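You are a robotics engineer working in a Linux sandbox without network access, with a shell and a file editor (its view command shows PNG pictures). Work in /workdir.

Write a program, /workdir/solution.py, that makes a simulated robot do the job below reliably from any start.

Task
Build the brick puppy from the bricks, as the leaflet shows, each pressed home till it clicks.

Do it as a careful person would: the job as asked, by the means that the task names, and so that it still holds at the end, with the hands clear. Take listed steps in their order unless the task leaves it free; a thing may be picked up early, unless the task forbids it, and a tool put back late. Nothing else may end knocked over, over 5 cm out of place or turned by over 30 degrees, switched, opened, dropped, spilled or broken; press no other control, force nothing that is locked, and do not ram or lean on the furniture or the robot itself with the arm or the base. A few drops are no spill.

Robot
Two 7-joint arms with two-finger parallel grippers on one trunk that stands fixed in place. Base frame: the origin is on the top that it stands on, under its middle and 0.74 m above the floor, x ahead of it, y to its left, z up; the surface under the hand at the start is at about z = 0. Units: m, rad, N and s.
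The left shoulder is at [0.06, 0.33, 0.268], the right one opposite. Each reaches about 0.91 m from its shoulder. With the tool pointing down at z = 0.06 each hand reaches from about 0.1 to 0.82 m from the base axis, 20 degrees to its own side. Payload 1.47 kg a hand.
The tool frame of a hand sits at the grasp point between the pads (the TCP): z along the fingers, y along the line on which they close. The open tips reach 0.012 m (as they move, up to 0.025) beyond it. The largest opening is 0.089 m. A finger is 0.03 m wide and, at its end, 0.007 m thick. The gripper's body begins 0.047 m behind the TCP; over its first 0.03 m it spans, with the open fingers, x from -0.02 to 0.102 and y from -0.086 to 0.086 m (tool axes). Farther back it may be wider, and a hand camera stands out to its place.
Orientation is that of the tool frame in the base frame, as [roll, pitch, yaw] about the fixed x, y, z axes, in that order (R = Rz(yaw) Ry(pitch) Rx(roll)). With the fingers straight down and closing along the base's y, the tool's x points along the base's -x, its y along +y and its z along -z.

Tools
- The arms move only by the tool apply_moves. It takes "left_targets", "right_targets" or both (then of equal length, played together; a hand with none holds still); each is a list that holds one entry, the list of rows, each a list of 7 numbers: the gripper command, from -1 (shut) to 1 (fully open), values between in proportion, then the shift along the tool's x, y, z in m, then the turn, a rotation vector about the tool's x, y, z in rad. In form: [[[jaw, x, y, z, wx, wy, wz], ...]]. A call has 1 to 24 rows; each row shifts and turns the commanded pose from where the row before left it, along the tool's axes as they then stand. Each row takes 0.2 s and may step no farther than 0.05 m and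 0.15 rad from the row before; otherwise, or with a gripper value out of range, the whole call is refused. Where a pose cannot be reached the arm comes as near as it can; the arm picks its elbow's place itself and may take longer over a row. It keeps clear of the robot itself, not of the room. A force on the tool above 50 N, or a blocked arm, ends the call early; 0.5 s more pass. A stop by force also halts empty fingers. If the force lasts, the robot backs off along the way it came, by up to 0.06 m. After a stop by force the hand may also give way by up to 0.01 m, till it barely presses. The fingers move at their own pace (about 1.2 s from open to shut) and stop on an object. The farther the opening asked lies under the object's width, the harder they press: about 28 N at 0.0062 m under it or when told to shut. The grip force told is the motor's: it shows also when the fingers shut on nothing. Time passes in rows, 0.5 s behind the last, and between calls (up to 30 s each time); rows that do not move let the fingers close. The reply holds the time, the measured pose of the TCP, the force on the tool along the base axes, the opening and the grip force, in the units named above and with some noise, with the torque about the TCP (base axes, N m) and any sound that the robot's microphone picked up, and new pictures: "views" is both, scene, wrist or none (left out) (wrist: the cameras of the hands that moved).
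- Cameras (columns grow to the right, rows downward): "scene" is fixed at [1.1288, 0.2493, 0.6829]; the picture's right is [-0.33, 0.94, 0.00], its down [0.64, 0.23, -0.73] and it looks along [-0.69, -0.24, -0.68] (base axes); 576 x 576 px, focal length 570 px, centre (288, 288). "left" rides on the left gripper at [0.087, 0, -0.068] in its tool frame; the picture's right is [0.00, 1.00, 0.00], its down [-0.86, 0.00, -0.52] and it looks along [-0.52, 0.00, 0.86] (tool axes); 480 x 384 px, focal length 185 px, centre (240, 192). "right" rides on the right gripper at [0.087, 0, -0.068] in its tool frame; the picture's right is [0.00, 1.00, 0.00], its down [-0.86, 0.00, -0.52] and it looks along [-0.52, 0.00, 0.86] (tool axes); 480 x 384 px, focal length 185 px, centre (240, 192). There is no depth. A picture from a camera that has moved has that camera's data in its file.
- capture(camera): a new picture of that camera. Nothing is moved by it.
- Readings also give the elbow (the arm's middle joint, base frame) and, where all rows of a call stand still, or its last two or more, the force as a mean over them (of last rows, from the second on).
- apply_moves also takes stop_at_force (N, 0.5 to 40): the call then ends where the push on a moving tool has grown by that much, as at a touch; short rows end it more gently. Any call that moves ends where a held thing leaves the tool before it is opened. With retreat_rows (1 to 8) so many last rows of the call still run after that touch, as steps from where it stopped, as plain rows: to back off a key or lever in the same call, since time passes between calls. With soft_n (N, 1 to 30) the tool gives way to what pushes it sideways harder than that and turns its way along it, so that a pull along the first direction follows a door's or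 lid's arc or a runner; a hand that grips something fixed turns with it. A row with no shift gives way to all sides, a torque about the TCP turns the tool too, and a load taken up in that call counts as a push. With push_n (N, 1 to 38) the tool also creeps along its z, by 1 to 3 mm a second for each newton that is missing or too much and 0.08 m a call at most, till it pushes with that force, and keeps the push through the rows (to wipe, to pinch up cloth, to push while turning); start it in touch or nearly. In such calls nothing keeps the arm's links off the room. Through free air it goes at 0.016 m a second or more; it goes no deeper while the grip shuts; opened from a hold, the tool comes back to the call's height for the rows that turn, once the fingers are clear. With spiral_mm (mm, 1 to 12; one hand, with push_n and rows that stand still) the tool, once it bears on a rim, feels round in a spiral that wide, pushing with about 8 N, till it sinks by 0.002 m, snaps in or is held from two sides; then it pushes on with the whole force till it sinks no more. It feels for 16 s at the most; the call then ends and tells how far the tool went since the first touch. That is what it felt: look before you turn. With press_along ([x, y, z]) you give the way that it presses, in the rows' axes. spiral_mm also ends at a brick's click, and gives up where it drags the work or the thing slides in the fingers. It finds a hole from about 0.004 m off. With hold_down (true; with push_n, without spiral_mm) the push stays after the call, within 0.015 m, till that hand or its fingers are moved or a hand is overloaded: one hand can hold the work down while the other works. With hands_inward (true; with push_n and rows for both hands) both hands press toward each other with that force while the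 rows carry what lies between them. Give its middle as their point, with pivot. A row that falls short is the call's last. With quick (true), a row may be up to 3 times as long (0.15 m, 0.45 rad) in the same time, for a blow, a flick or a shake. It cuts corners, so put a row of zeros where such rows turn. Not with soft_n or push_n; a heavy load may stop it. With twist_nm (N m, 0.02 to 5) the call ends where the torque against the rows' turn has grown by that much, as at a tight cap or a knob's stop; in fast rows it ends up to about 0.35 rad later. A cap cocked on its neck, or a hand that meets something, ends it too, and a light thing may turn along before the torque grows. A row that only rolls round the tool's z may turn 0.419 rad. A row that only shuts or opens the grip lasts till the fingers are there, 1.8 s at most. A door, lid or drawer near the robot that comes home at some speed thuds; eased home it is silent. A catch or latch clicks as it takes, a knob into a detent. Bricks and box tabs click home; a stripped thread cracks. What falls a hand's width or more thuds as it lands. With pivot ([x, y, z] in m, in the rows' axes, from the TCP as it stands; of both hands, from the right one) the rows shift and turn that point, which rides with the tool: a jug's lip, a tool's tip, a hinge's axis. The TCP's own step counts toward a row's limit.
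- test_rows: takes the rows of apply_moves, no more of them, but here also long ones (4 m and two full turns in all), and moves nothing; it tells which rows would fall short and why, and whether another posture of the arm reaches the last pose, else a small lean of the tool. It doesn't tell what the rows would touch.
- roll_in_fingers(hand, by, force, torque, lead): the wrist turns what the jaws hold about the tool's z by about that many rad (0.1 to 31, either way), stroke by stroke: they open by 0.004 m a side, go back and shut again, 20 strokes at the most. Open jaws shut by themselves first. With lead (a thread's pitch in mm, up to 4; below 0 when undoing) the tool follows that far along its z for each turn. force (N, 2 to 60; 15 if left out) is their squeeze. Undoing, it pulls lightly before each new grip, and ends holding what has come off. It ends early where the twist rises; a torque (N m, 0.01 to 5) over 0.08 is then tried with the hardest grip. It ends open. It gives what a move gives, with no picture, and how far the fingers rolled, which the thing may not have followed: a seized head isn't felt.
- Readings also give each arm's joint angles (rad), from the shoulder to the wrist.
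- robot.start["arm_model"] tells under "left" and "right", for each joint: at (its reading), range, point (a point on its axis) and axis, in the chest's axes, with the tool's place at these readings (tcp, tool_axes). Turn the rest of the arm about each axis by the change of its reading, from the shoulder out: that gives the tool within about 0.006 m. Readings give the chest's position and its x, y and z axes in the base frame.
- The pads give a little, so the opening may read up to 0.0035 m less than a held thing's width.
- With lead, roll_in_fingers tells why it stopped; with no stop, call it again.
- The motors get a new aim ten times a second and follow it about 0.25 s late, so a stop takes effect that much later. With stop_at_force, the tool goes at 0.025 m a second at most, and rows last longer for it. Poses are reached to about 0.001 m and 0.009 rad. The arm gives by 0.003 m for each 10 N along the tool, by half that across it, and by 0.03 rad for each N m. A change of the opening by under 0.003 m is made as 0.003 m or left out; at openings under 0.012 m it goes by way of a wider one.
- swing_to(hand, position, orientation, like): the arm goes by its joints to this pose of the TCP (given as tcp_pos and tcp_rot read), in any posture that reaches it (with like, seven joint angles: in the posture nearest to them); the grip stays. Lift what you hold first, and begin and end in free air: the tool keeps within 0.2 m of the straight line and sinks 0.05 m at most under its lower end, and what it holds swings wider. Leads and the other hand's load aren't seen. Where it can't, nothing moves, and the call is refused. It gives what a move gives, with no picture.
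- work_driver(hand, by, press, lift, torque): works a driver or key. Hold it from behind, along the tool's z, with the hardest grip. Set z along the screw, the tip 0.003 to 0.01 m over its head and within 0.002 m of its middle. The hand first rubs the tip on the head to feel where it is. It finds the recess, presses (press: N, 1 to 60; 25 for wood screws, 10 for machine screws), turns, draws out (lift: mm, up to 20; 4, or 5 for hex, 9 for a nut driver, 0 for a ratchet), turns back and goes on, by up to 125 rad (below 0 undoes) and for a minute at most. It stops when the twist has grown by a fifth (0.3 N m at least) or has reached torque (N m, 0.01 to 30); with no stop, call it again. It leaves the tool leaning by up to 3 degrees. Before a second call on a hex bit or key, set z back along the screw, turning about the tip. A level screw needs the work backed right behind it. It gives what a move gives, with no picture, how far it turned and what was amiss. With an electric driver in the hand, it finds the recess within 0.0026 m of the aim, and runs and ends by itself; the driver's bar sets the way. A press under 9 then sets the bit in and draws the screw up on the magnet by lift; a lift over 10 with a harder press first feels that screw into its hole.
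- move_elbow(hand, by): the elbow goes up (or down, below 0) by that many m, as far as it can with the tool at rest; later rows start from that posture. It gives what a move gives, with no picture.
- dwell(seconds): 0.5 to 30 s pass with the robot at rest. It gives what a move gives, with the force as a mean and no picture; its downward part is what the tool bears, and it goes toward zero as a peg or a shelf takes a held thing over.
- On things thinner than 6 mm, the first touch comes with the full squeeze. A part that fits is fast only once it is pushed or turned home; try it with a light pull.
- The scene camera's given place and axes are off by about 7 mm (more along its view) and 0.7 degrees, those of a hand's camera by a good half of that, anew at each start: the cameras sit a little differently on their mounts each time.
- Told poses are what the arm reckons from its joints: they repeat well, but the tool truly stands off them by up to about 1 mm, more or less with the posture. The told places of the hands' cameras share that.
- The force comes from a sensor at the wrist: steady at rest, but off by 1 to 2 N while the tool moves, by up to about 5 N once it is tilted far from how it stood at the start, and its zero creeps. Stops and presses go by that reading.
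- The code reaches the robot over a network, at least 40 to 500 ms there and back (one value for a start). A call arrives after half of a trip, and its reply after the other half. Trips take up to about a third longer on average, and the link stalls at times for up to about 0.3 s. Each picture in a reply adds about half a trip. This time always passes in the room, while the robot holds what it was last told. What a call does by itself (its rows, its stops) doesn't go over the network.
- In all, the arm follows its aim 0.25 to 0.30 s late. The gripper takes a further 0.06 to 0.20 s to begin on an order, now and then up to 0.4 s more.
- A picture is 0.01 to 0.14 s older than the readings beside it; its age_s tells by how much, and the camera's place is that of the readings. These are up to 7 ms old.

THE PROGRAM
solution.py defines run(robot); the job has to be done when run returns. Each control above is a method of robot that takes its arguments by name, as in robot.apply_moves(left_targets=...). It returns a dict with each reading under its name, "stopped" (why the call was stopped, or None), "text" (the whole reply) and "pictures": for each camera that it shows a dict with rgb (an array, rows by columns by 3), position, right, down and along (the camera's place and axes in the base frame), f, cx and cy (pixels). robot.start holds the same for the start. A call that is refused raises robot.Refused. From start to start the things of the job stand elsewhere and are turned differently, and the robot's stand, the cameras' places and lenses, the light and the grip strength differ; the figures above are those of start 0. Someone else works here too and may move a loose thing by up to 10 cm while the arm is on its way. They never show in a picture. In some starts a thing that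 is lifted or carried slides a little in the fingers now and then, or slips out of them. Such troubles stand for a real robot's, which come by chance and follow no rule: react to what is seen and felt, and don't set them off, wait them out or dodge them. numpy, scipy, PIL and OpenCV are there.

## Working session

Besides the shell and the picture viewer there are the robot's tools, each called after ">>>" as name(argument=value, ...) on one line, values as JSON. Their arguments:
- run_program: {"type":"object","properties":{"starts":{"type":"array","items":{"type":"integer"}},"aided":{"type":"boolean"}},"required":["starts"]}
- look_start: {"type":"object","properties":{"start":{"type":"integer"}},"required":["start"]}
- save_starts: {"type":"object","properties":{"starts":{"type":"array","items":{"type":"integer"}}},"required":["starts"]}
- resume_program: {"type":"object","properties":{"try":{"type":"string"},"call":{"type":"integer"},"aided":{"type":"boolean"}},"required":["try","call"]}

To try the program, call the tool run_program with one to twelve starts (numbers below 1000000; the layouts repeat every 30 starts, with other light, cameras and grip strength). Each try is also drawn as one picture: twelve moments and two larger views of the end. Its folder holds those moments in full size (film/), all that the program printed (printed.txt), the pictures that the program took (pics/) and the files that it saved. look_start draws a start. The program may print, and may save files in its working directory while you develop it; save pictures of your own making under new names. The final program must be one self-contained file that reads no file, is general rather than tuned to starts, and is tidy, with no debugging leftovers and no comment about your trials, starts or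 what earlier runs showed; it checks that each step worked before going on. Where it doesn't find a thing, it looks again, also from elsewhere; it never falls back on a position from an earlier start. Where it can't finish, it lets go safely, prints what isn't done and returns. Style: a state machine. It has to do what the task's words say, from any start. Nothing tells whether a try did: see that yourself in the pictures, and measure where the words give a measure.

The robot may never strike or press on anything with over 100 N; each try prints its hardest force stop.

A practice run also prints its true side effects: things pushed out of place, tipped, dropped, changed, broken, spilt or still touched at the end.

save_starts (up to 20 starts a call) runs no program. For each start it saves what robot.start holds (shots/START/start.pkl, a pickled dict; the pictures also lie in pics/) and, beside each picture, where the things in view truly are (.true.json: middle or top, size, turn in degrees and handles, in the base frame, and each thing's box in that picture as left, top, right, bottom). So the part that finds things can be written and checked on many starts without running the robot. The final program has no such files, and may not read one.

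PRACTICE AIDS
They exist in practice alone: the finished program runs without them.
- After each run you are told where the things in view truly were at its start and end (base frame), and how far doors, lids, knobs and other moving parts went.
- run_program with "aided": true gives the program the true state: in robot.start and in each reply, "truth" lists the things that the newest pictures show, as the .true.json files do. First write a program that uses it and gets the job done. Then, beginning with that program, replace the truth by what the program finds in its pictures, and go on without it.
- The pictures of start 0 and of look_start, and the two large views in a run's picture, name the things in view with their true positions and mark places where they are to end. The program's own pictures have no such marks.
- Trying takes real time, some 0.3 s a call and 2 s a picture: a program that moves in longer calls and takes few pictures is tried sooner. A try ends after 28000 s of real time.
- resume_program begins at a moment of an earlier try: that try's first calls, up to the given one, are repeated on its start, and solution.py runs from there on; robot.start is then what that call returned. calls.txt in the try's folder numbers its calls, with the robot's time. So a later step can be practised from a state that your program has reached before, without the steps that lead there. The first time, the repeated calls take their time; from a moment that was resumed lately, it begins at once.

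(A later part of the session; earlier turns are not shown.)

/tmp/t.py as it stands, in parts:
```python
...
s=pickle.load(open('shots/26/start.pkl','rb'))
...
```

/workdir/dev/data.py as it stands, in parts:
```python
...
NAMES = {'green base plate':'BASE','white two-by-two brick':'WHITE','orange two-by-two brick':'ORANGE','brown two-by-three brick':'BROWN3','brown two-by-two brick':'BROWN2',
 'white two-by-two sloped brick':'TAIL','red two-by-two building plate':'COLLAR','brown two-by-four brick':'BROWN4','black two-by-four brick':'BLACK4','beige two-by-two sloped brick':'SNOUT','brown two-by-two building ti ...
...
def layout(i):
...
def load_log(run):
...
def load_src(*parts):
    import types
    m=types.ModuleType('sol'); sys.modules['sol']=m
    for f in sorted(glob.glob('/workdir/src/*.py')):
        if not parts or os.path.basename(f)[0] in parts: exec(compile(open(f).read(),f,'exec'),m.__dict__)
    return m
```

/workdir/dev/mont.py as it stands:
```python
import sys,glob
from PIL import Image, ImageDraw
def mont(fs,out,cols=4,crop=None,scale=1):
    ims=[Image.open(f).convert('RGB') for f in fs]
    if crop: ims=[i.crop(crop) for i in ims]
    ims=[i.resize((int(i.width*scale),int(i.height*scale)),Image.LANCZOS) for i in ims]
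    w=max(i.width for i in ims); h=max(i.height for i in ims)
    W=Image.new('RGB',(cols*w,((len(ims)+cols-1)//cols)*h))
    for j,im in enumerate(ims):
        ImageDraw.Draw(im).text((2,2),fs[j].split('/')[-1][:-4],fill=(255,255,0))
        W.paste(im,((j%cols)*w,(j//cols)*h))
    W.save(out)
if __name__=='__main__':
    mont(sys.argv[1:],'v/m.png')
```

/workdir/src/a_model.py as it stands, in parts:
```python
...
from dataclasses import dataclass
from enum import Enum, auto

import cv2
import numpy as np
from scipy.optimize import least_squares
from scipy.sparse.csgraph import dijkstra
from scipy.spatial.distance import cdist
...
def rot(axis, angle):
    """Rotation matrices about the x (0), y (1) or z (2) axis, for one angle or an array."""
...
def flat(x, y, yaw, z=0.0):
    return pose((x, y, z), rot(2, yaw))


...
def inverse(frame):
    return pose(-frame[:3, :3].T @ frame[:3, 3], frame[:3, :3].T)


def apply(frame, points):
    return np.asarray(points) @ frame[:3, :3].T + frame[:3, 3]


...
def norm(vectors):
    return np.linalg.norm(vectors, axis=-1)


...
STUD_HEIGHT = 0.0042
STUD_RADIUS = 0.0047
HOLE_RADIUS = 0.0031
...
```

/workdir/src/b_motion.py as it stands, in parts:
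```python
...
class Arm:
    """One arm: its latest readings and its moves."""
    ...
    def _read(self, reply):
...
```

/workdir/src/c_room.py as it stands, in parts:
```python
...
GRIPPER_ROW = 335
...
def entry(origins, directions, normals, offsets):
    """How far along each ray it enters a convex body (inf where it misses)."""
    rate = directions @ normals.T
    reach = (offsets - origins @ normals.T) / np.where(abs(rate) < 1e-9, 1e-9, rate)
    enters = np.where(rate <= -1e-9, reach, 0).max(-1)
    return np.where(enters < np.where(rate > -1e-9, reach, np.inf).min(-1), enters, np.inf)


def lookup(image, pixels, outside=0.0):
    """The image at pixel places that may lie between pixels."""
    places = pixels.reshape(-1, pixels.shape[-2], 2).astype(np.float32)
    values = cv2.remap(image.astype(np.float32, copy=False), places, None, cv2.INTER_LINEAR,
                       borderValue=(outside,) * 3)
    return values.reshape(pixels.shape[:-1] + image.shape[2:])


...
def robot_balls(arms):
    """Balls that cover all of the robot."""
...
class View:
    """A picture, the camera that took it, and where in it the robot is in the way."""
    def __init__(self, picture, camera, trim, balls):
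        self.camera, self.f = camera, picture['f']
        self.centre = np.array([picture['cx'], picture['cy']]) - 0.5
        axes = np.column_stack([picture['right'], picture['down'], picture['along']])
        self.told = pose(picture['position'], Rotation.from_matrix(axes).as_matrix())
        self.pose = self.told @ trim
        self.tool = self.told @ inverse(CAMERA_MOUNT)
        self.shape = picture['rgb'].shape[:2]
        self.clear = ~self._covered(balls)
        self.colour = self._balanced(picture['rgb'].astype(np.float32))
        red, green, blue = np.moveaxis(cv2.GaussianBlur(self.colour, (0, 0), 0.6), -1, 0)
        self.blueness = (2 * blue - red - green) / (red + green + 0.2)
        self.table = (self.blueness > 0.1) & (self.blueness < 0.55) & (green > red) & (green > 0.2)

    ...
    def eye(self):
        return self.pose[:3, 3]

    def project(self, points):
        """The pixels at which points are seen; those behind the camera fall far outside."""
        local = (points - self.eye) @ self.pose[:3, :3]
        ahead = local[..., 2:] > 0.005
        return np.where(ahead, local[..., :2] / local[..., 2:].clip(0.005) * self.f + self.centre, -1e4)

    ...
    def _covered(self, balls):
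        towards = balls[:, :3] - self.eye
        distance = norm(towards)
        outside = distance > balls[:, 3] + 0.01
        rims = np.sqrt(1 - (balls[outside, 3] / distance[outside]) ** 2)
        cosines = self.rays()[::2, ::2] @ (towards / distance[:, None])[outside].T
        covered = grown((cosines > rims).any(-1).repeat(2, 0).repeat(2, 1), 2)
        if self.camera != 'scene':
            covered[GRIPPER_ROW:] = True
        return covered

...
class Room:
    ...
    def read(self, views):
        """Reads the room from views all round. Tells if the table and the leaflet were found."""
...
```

```bash
cd /workdir; cat > dev/frames.py <<'EOF'
"""All wrist pictures of a recorded run, with the job's state and the truth."""
from data import *
from types import SimpleNamespace as NS
def frames_of(run):
    log=load_log(run); start=log[0][2]; last=start; state=('START',0); out=[]; call=0
    for name,kw,r in log:
        if name=='note':
            if kw.startswith('STATE'): state=(kw.split()[1],int(kw.split()[2]))
            continue
        if name!='start': call+=1
        if not isinstance(r,dict): continue
        if 'left_tcp_pos' in r: last=r
        for cam,p in r['pictures'].items():
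            if cam=='scene': continue
            out.append(NS(run=run,cam=cam,pic=p,truth=r.get('truth'),reading=last,state=state[0],n=state[1],call=call,start=start,file=p['file']))
    return out
class FakeRobot:
    def __init__(s,start): s.start=start
def arms_of(S,fr):
    arms=[S.Arm(FakeRobot(fr.start),h) for h in ('left','right')]
    for a in arms: a._read(fr.reading)
    return arms
def view_of(S,fr,trim=np.eye(4)):
    v=S.View(fr.pic,fr.cam,trim,S.robot_balls(arms_of(S,fr))); v.rgb=fr.pic['rgb']; v.fr=fr
    return v
def things(S,fr):
    out=[]
    for t in fr.truth or []:
        if t['name'] in NAMES:
            part=getattr(S,NAMES[t['name']]); c=t['centre']
            out.append((part,S.flat(c[0],c[1],np.radians(t['yaw']),c[2]-part.full_height/2),t))
    return out
EOF
cat > /tmp/a.py <<'EOF'
import sys; sys.path.insert(0,'dev')
from frames import *
F=frames_of('015_start33')
print(' '.join(f'{os.path.basename(f.file)[:-4]}:{f.state[:4]}{f.n}' for f in F))
print(F[20].truth[:3])
EOF
python /tmp/a.py
```

```text
000_right:STAR0 000_left:STAR0 005_left:SURV0 010_left:SURV0 012_left:SURV0 015_left:SURV0 016_right:SURV0 018_right:SURV0 021_right:SURV0 024_right:SURV0 027_left:CALI0 029_left:CALI0 033_left:CALI0 037_left:CALI0 041_left:APPR0 048_left:GRAS0 052_left:CARR0 061_left:ALIG0 068_left:ALIG0 075_left:ALIG0 081_left:ALIG0 097_left:PRES0 103_left:ALIG0 106_left:ALIG0 112_left:ALIG0 119_left:ALIG0 131_left:CHEC0 133_left:APPR1 141_left:RECO1 144_left:APPR1 149_left:GRAS1 153_left:CARR1 162_left:ALIG1 164_left:ALIG1 173_left:CHEC1 177_left:APPR2 183_left:GRAS2 187_left:CARR2 191_left:ALIG2 197_left:ALIG2 204_left:ALIG2 210_left:ALIG2 225_left:CHEC2 227_left:APPR3 234_left:GRAS3 237_left:CARR3 241_left:ALIG3 247_left:ALIG3 249_left:ALIG3 255_left:ALIG3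 266_left:CHEC3 269_left:APPR4 275_left:GRAS4 278_left:CARR4 284_left:ALIG4 292_left:CHEC4 297_left:APPR5 309_left:SET_5 311_left:APPR5 316_left:GRAS5 320_left:CARR5 329_left:ALIG5 335_left:ALIG5 341_left:ALIG5 348_left:ALIG5 360_left:PRES5 366_left:ALIG5 369_left:ALIG5 378_left:CHEC5 381_left:APPR6 387_left:GRAS6 391_left:CARR6 396_left:ALIG6 402_left:ALIG6 409_left:ALIG6 417_left:CHEC6 422_right:CALI7 425_right:CALI7 427_right:CALI7 429_right:CALI7 433_right:APPR7 446_right:SET_7 450_left:APPR7 455_left:GRAS7 461_left:CARR7 466_left:ALIG7 476_left:CHEC7 479_left:APPR8 485_left:GRAS8 489_left:CARR8 492_left:ALIG8 504_left:PRES8 510_left:ALIG8 514_left:ALIG8 520_left:ALIG8 529_left:CHEC8 532_left:APPR9 539_left:GRAS9 543_left:CARR9 546_left:ALIG9 554_left:CHEC9 558_left:APPR10 569_left:SET_10 571_left:APPR10 576_left:GRAS10 579_left:CARR10 584_left:ALIG10 593_left:CHEC10 595_left:APPR11 600_left:GRAS11 603_left:CARR11 610_left:ALIG11 615_left:ALIG11 621_left:ALIG11 626_left:ALIG11 642_left:CHEC11 647_right:APPR12 660_right:SET_12 662_right:APPR12 667_right:GRAS12 671_right:CARR12 676_right:ALIG12 678_right:ALIG12 681_right:ALIG12 687_right:ALIG12 698_right:CHEC12 700_right:APPR13 706_right:GRAS13 710_right:CARR13 714_right:ALIG13 735_right:CHEC13
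[{'name': 'green base plate', 'centre': [0.313, -0.034, 0.005], 'size': [0.192, 0.096, 0.011], 'yaw': 96.0, 'tilt': 0, 'foot_top_z': [0.0, 0.011]}, {'name': 'white two-by-two brick', 'centre': [0.437, 0.111, 0.012], 'size': [0.032, 0.032, 0.023], 'yaw': 157.0, 'tilt': 0, 'foot_top_z': [0.0, 0.023]}, {'name': 'white two-by-two brick', 'centre': [0.259, -0.31, 0.012], 'size': [0.032, 0.032, 0.023], 'yaw': 134.0, 'tilt': 0, 'foot_top_z': [0.0, 0.023]}]
```

```bash
cd /workdir; P=runs/015_start33/pics; python dev/mont.py $P/027_left.png $P/041_left.png $P/048_left.png $P/052_left.png $P/061_left.png $P/131_left.png $P/278_left.png $P/284_left.png $P/584_left.png $P/615_left.png $P/714_right.png $P/735_right.png
```

```text
(no output)
```

View /workdir/v/m.png

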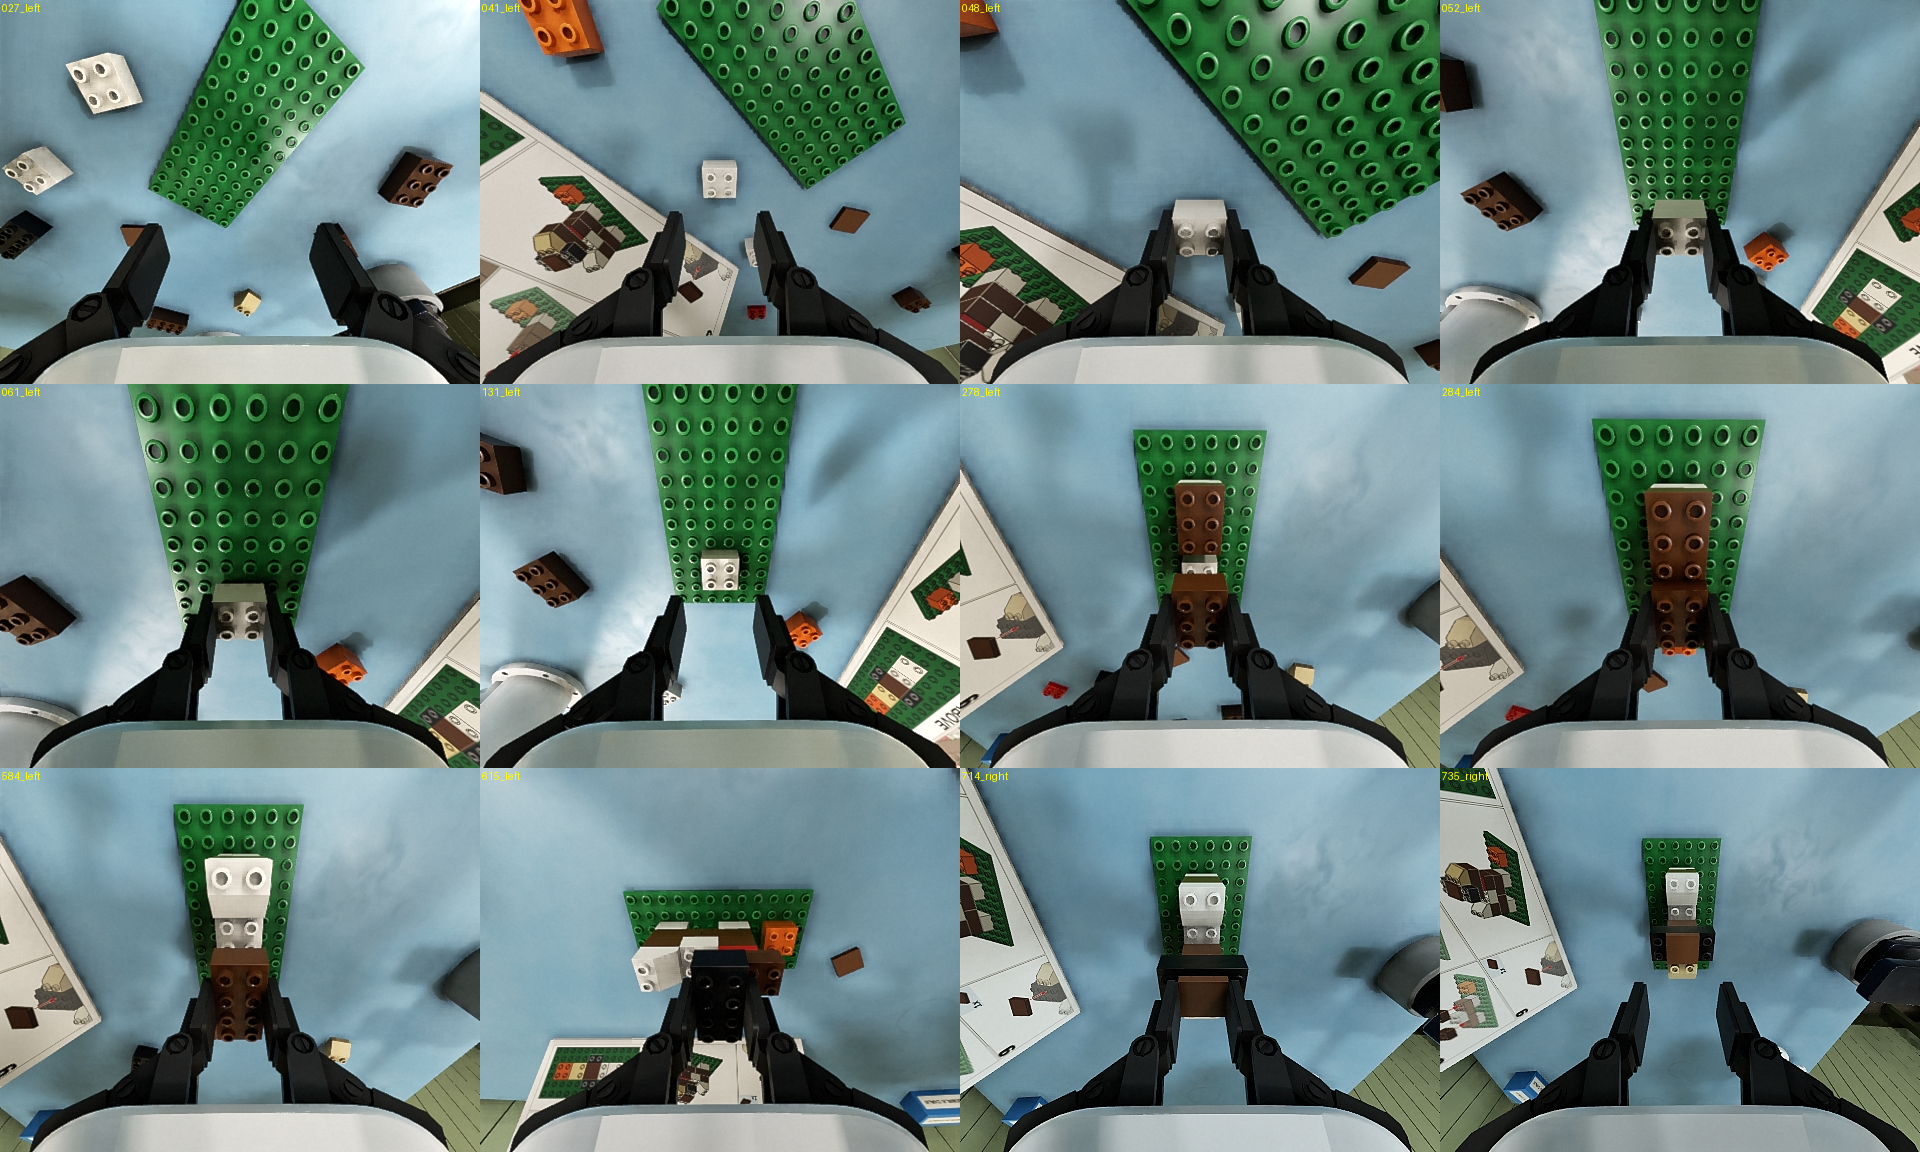

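```bash
cd /workdir; cat > /tmp/a.py <<'EOF'
import sys; sys.path.insert(0,'dev')
from frames import *
from mont import mont
fs=[]
for run in ('015_start33','015_start34'):
    F=frames_of(run)
    for n in range(14):
        c=[f for f in F if f.n==n and f.state=='ALIGN']
        if c: fs.append(c[-1].file)
mont(fs,'v/m.png',7,(195,165,285,290),3)
EOF
python /tmp/a.py
```

```text
(no output)
```

View /workdir/v/m.png

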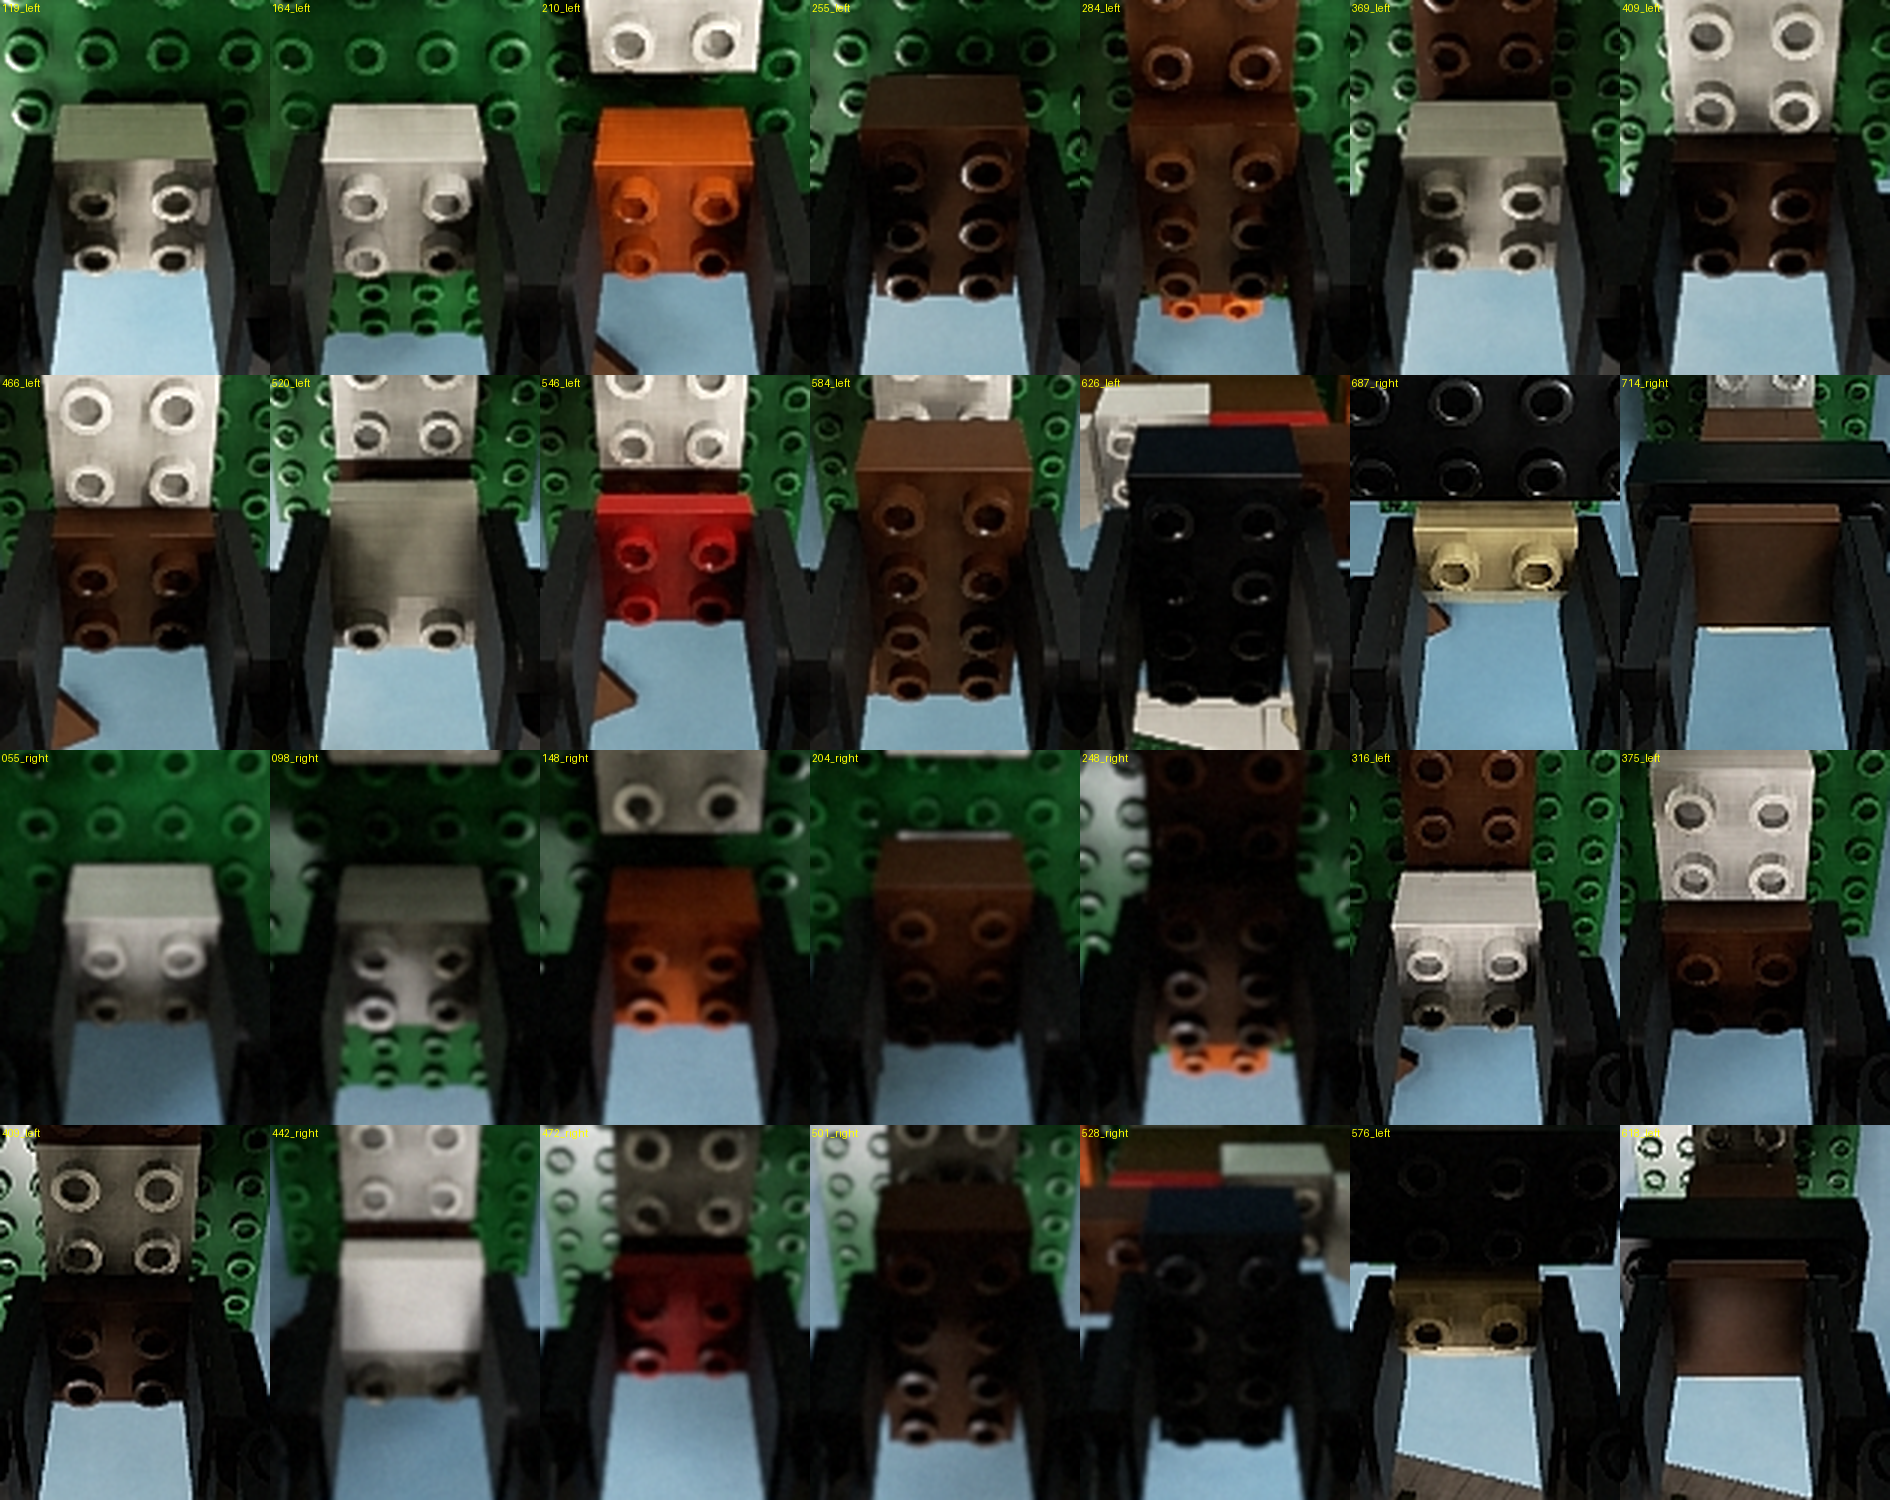

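```bash
cd /workdir; cat > /tmp/a.py <<'EOF'
import sys; sys.path.insert(0,'dev')
from data import *
for i in range(30):
    L=layout(i); B=np.array([t['centre'] for t in L if t['name'] in NAMES])
    print(i,len(B),[(t['name'][:14],t['centre'],t['size'],'%.2f'%np.linalg.norm(B[:,:2]-t['centre'][:2],axis=1).min()) for t in L if t['name'] not in NAMES and t['name']!='leaflet'])
EOF
python /tmp/a.py | cut -c1-200
python - <<'EOF'
from PIL import Image
a=Image.open('/workdir/runs/015_start33/pics/048_left.png').crop((200,0,480,200)).resize((1400,1000),Image.LANCZOS); a.save('/workdir/v/m.png')
EOF
```

```text
0 15 []
1 15 []
2 15 []
3 15 []
4 15 []
5 15 []
6 15 []
7 15 []
8 15 []
9 15 []
10 13 []
11 14 []
12 12 []
13 15 []
14 14 []
15 14 []
16 13 []
17 14 []
18 14 []
19 15 []
20 15 []
21 14 []
22 15 []
23 15 []
24 14 []
25 15 []
26 15 []
27 15 []
28 15 []
29 15 []
```

View /workdir/v/m.png

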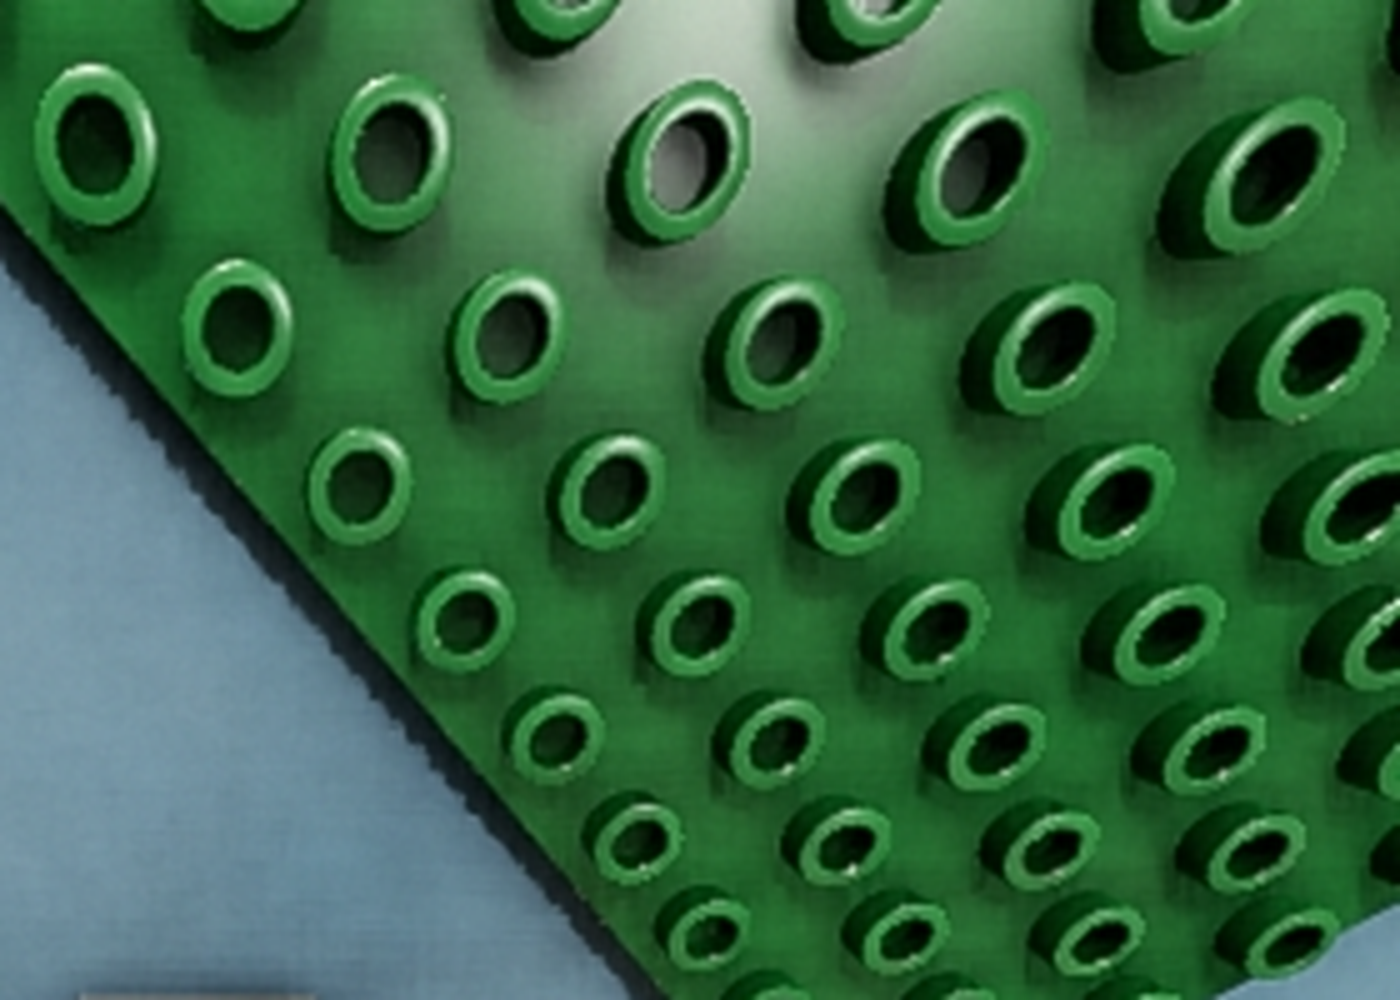

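```bash
cd /workdir; cat > src/d_fit.py <<'EOF'


# ----------------------------------------------------------------------------------------------
# Fitting the parts' edges to pictures
# ----------------------------------------------------------------------------------------------

EDGE_SPACING = 0.002
STUD_POINTS = 12
EDGE_SPREAD = 0.45          # px, of a good edge about its model


@cache
def part_edges(part):
    """Points on the part's edges, with their directions and the two faces that meet there."""
    points, tangents, faces = [], [], []
    for i, j in combinations(range(len(part.faces)), 2):
        ends = part.corners[sorted(set(part.faces[i]) & set(part.faces[j]))]
        if len(ends) == 2:
            count = round(norm(ends[1] - ends[0]) / EDGE_SPACING)
            points.append(np.linspace(*ends, count + 1)[1:-1])
            tangents += [ends[1] - ends[0]] * (count - 1)
            faces += [(i, j)] * (count - 1)
    return np.vstack(points), np.array(tangents) / norm(np.array(tangents))[:, None], np.array(faces)


@cache
def stud_edges(part):
    """Points on the outer and inner rims of the part's studs, with their directions."""
    axes = rot(2, np.arange(STUD_POINTS) * 2 * np.pi / STUD_POINTS)
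    rims = np.vstack([axes[:, :, 0] * STUD_RADIUS, axes[:, :, 0] * HOLE_RADIUS]) + STUD_HEIGHT * Z
    return (part.studs[:, None] + rims).reshape(-1, 3), np.tile(axes[:, :, 1], (2 * len(part.studs), 1))


def hides(part, frame, eye, points, margin):
    """Which of the points the part, grown by the margin, hides from the eye."""
    eye, points = apply(inverse(frame), eye), apply(inverse(frame), points)
    return entry(eye, points - eye, part.normals, part.offsets + margin) < 1


class Edges:
    """The edge points that a view shows of some bodies (part, pose), in the frame that they share.

    frame: where that frame is thought to be; hiders: other bodies, with poses in the base frame;
    clear: the pixels that may be used.
    """

    def __init__(self, view, frame, bodies, hiders=(), clear=None):
        self.view, eye = view, apply(inverse(frame), view.eye)
        hiders = [(part, inverse(frame) @ place, 0.003) for part, place in hiders]
        hiders += [(part, place, -0.0003) for part, place in bodies]
        found = [self._facing(part, place, eye) for part, place in bodies]
        self.body = np.repeat(np.arange(len(bodies)), [len(points) for points, _, _ in found])
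        self.points, self.tangents, self.on_stud = map(np.concatenate, zip(*found))
        self._keep(lookup(view.clear if clear is None else clear, view.project(apply(frame, self.points))) > 0.99)
        for part, place, margin in hiders:
            self._keep(~hides(part, place, eye, self.points, margin))

    def _keep(self, which):
        self.points, self.tangents = self.points[which], self.tangents[which]
        self.on_stud, self.body = self.on_stud[which], self.body[which]

    @staticmethod
    def _facing(part, place, eye):
        eye = apply(inverse(place), eye)
        points, tangents, faces = part_edges(part)
        seen = (part.normals @ eye > part.offsets)[faces].any(1)
        if len(part.studs):
            rays = (eye - points) / norm(eye - points)[:, None]
            to_studs = part.studs + 0.001 * Z - points[:, None]
            ahead = np.sum(to_studs * rays[:, None], axis=-1).clip(0)
            seen &= (norm(to_studs - ahead[..., None] * rays[:, None]) > STUD_RADIUS).all(1)
        rims, turns = stud_edges(part)
        rims_seen = np.full(len(rims), eye[2] > part.full_height + 0.2 * norm(eye))
        return (apply(place, np.vstack([points[seen], rims[rims_seen]])),
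                np.vstack([tangents[seen], turns[rims_seen]]) @ place[:3, :3].T,
                np.repeat([False, True], [seen.sum(), rims_seen.sum()]))

    def pixels(self, frame):
        return self.view.project(apply(frame, self.points))

    def across(self, frame):
        """The points' pixels, and the directions across the edges there."""
        pixels = self.pixels(frame)
        along = self.view.project(apply(frame, self.points + 1e-4 * self.tangents)) - pixels
        return pixels, along[:, ::-1] * [1, -1] / norm(along)[:, None].clip(1e-9)

    def match(self, frame, reach):
        """The nearest clear edge across each point: its pixel, its normal and how sure it is."""
        pixels, normals = self.across(frame)
        offsets = np.arange(-reach - 1, reach + 1.1, 0.5)
        colours = lookup(self.view.smooth, pixels[:, None] + offsets[:, None] * normals[:, None], np.nan)
        steps = np.nan_to_num(norm(colours[:, 2:] - colours[:, :-2]))
        before, step, after = steps[:, :-2], steps[:, 1:-1], steps[:, 2:]
        offsets = offsets[2:-2]
        merit = step * (step >= np.maximum(before, after)) * np.exp(-(offsets / reach) ** 2)
        best = np.arange(len(pixels)), merit.argmax(1)
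        bend = (2 * step - before - after)[best].clip(1e-6)
        offset = offsets[best[1]] + (0.25 * (after - before)[best] / bend).clip(-0.25, 0.25)
        faint = 0.02 + 0.08 * np.nan_to_num(norm(colours).mean(1))
        return pixels + offset[:, None] * normals, normals, merit[best] ** 2 / (merit[best] ** 2 + faint ** 2)


def fit_edges(sightings, place, spreads, reaches=(4, 3, 2, 2, 1.5, 1.5)):
    """Finds the numbers for which the edges of the sightings lie best on those of their pictures.

    place(numbers) gives a pose for each sighting; the numbers keep near zero, by their spreads.
    """
    spreads = np.asarray(spreads, float)
    numbers = np.zeros(len(spreads))
    for reach in reaches:
        matches = [edges.match(frame, reach) for edges, frame in zip(sightings, place(numbers))]
        targets, normals, sureness = map(np.concatenate, zip(*matches))

        def misses(numbers):
            pixels = [edges.pixels(frame) for edges, frame in zip(sightings, place(numbers))]
            return np.sum((np.vstack(pixels) - targets) * normals, axis=1)

        miss = misses(numbers)
        slopes = np.array([misses(numbers + nudge) - miss for nudge in np.diag(0.01 * spreads)]) / 0.01
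        step = np.zeros(len(spreads))
        for _ in range(4):
            weights = sureness / (1 + ((miss + step @ slopes) / (0.35 * reach)) ** 2) ** 2 / (4 * EDGE_SPREAD) ** 2
            step = -np.linalg.solve(slopes * weights @ slopes.T + np.eye(len(spreads)),
                                    slopes * weights @ miss + numbers / spreads)
        numbers = numbers + step * spreads
    return numbers
EOF
python - <<'EOF'
import re
p='/workdir/src/a_model.py'; s=open(p).read()
s=s.replace("from enum import Enum, auto\n","from enum import Enum, auto\nfrom functools import cache\nfrom itertools import combinations\n").replace("from scipy.optimize import least_squares\n","")
open(p,'w').write(s)
p='/workdir/src/c_room.py'; s=open(p).read()
s=s.replace("""        red, green, blue = np.moveaxis(cv2.GaussianBlur(self.colour, (0, 0), 0.6), -1, 0)
""","""        self.smooth = cv2.GaussianBlur(self.colour, (0, 0), 0.6)
        red, green, blue = np.moveaxis(self.smooth, -1, 0)
""").replace("""        if self.camera != 'scene':
            covered[GRIPPER_ROW:] = True
""","""        covered[GRIPPER_ROW:] = True
""")
s=s.replace('''    """The image at pixel places that may lie between pixels."""
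''','''    """The image at pixel places that may lie between pixels."""
    if not pixels.size:
        return np.zeros(pixels.shape[:-1] + image.shape[2:])
''')
open(p,'w').write(s)
EOF
cat > dev/draw.py <<'EOF'
import cv2, numpy as np
def overlay(view, sets, box=None, k=4, gamma=0.75):
    "sets: list of (pixels, bgr)"
    x0,y0,x1,y1=box or (0,0,480,384)
    im=(255*(view.rgb[y0:y1,x0:x1,::-1]/255.)**gamma).astype('u1'); im=cv2.resize(im,None,fx=k,fy=k,interpolation=cv2.INTER_CUBIC)
    for px,col in sets:
        for u,v in px:
            c=(int(round(((u-x0+.5)*k-.5)*16)),int(round(((v-y0+.5)*k-.5)*16)))
            if abs(c[0])<1e6 and abs(c[1])<1e6: cv2.circle(im,c,16,col,-1,cv2.LINE_AA,4)
    return im
def label(im,text,y=12,col=(0,255,255)):
    cv2.putText(im,text,(2,y),cv2.FONT_HERSHEY_SIMPLEX,0.42,(0,0,0),3,cv2.LINE_AA); cv2.putText(im,text,(2,y),cv2.FONT_HERSHEY_SIMPLEX,0.42,col,1,cv2.LINE_AA); return im
def sheet(tiles,cols,out='/workdir/v/m.png'):
    h=max(t.shape[0] for t in tiles); w=max(t.shape[1] for t in tiles)
    W=np.zeros((h*((len(tiles)+cols-1)//cols),w*cols,3),'u1')
    for i,t in enumerate(tiles): W[i//cols*h:i//cols*h+t.shape[0],i%cols*w:i%cols*w+t.shape[1]]=t
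    cv2.imwrite(out,W)
EOF
cat > /tmp/a.py <<'EOF'
import sys; sys.path.insert(0,'dev')
from frames import *; from draw import *
S=load_src('a','b','c','d')
F=frames_of('015_start33'); tiles=[]
for f in [f for f in F if f.state=='CALIBRATE'][:4]:
    v=view_of(S,f); P=[t[1] for t in things(S,f) if t[0] is S.BASE][0]; P[2,3]=0
    e=S.Edges(v,P,[(S.BASE,np.eye(4))]); print(len(e.points))
    tiles.append(overlay(v,[(e.pixels(P),(0,0,255))],k=2))
sheet(tiles,2)
EOF
python /tmp/a.py
```

```text
1953
2007
1961
2007
```

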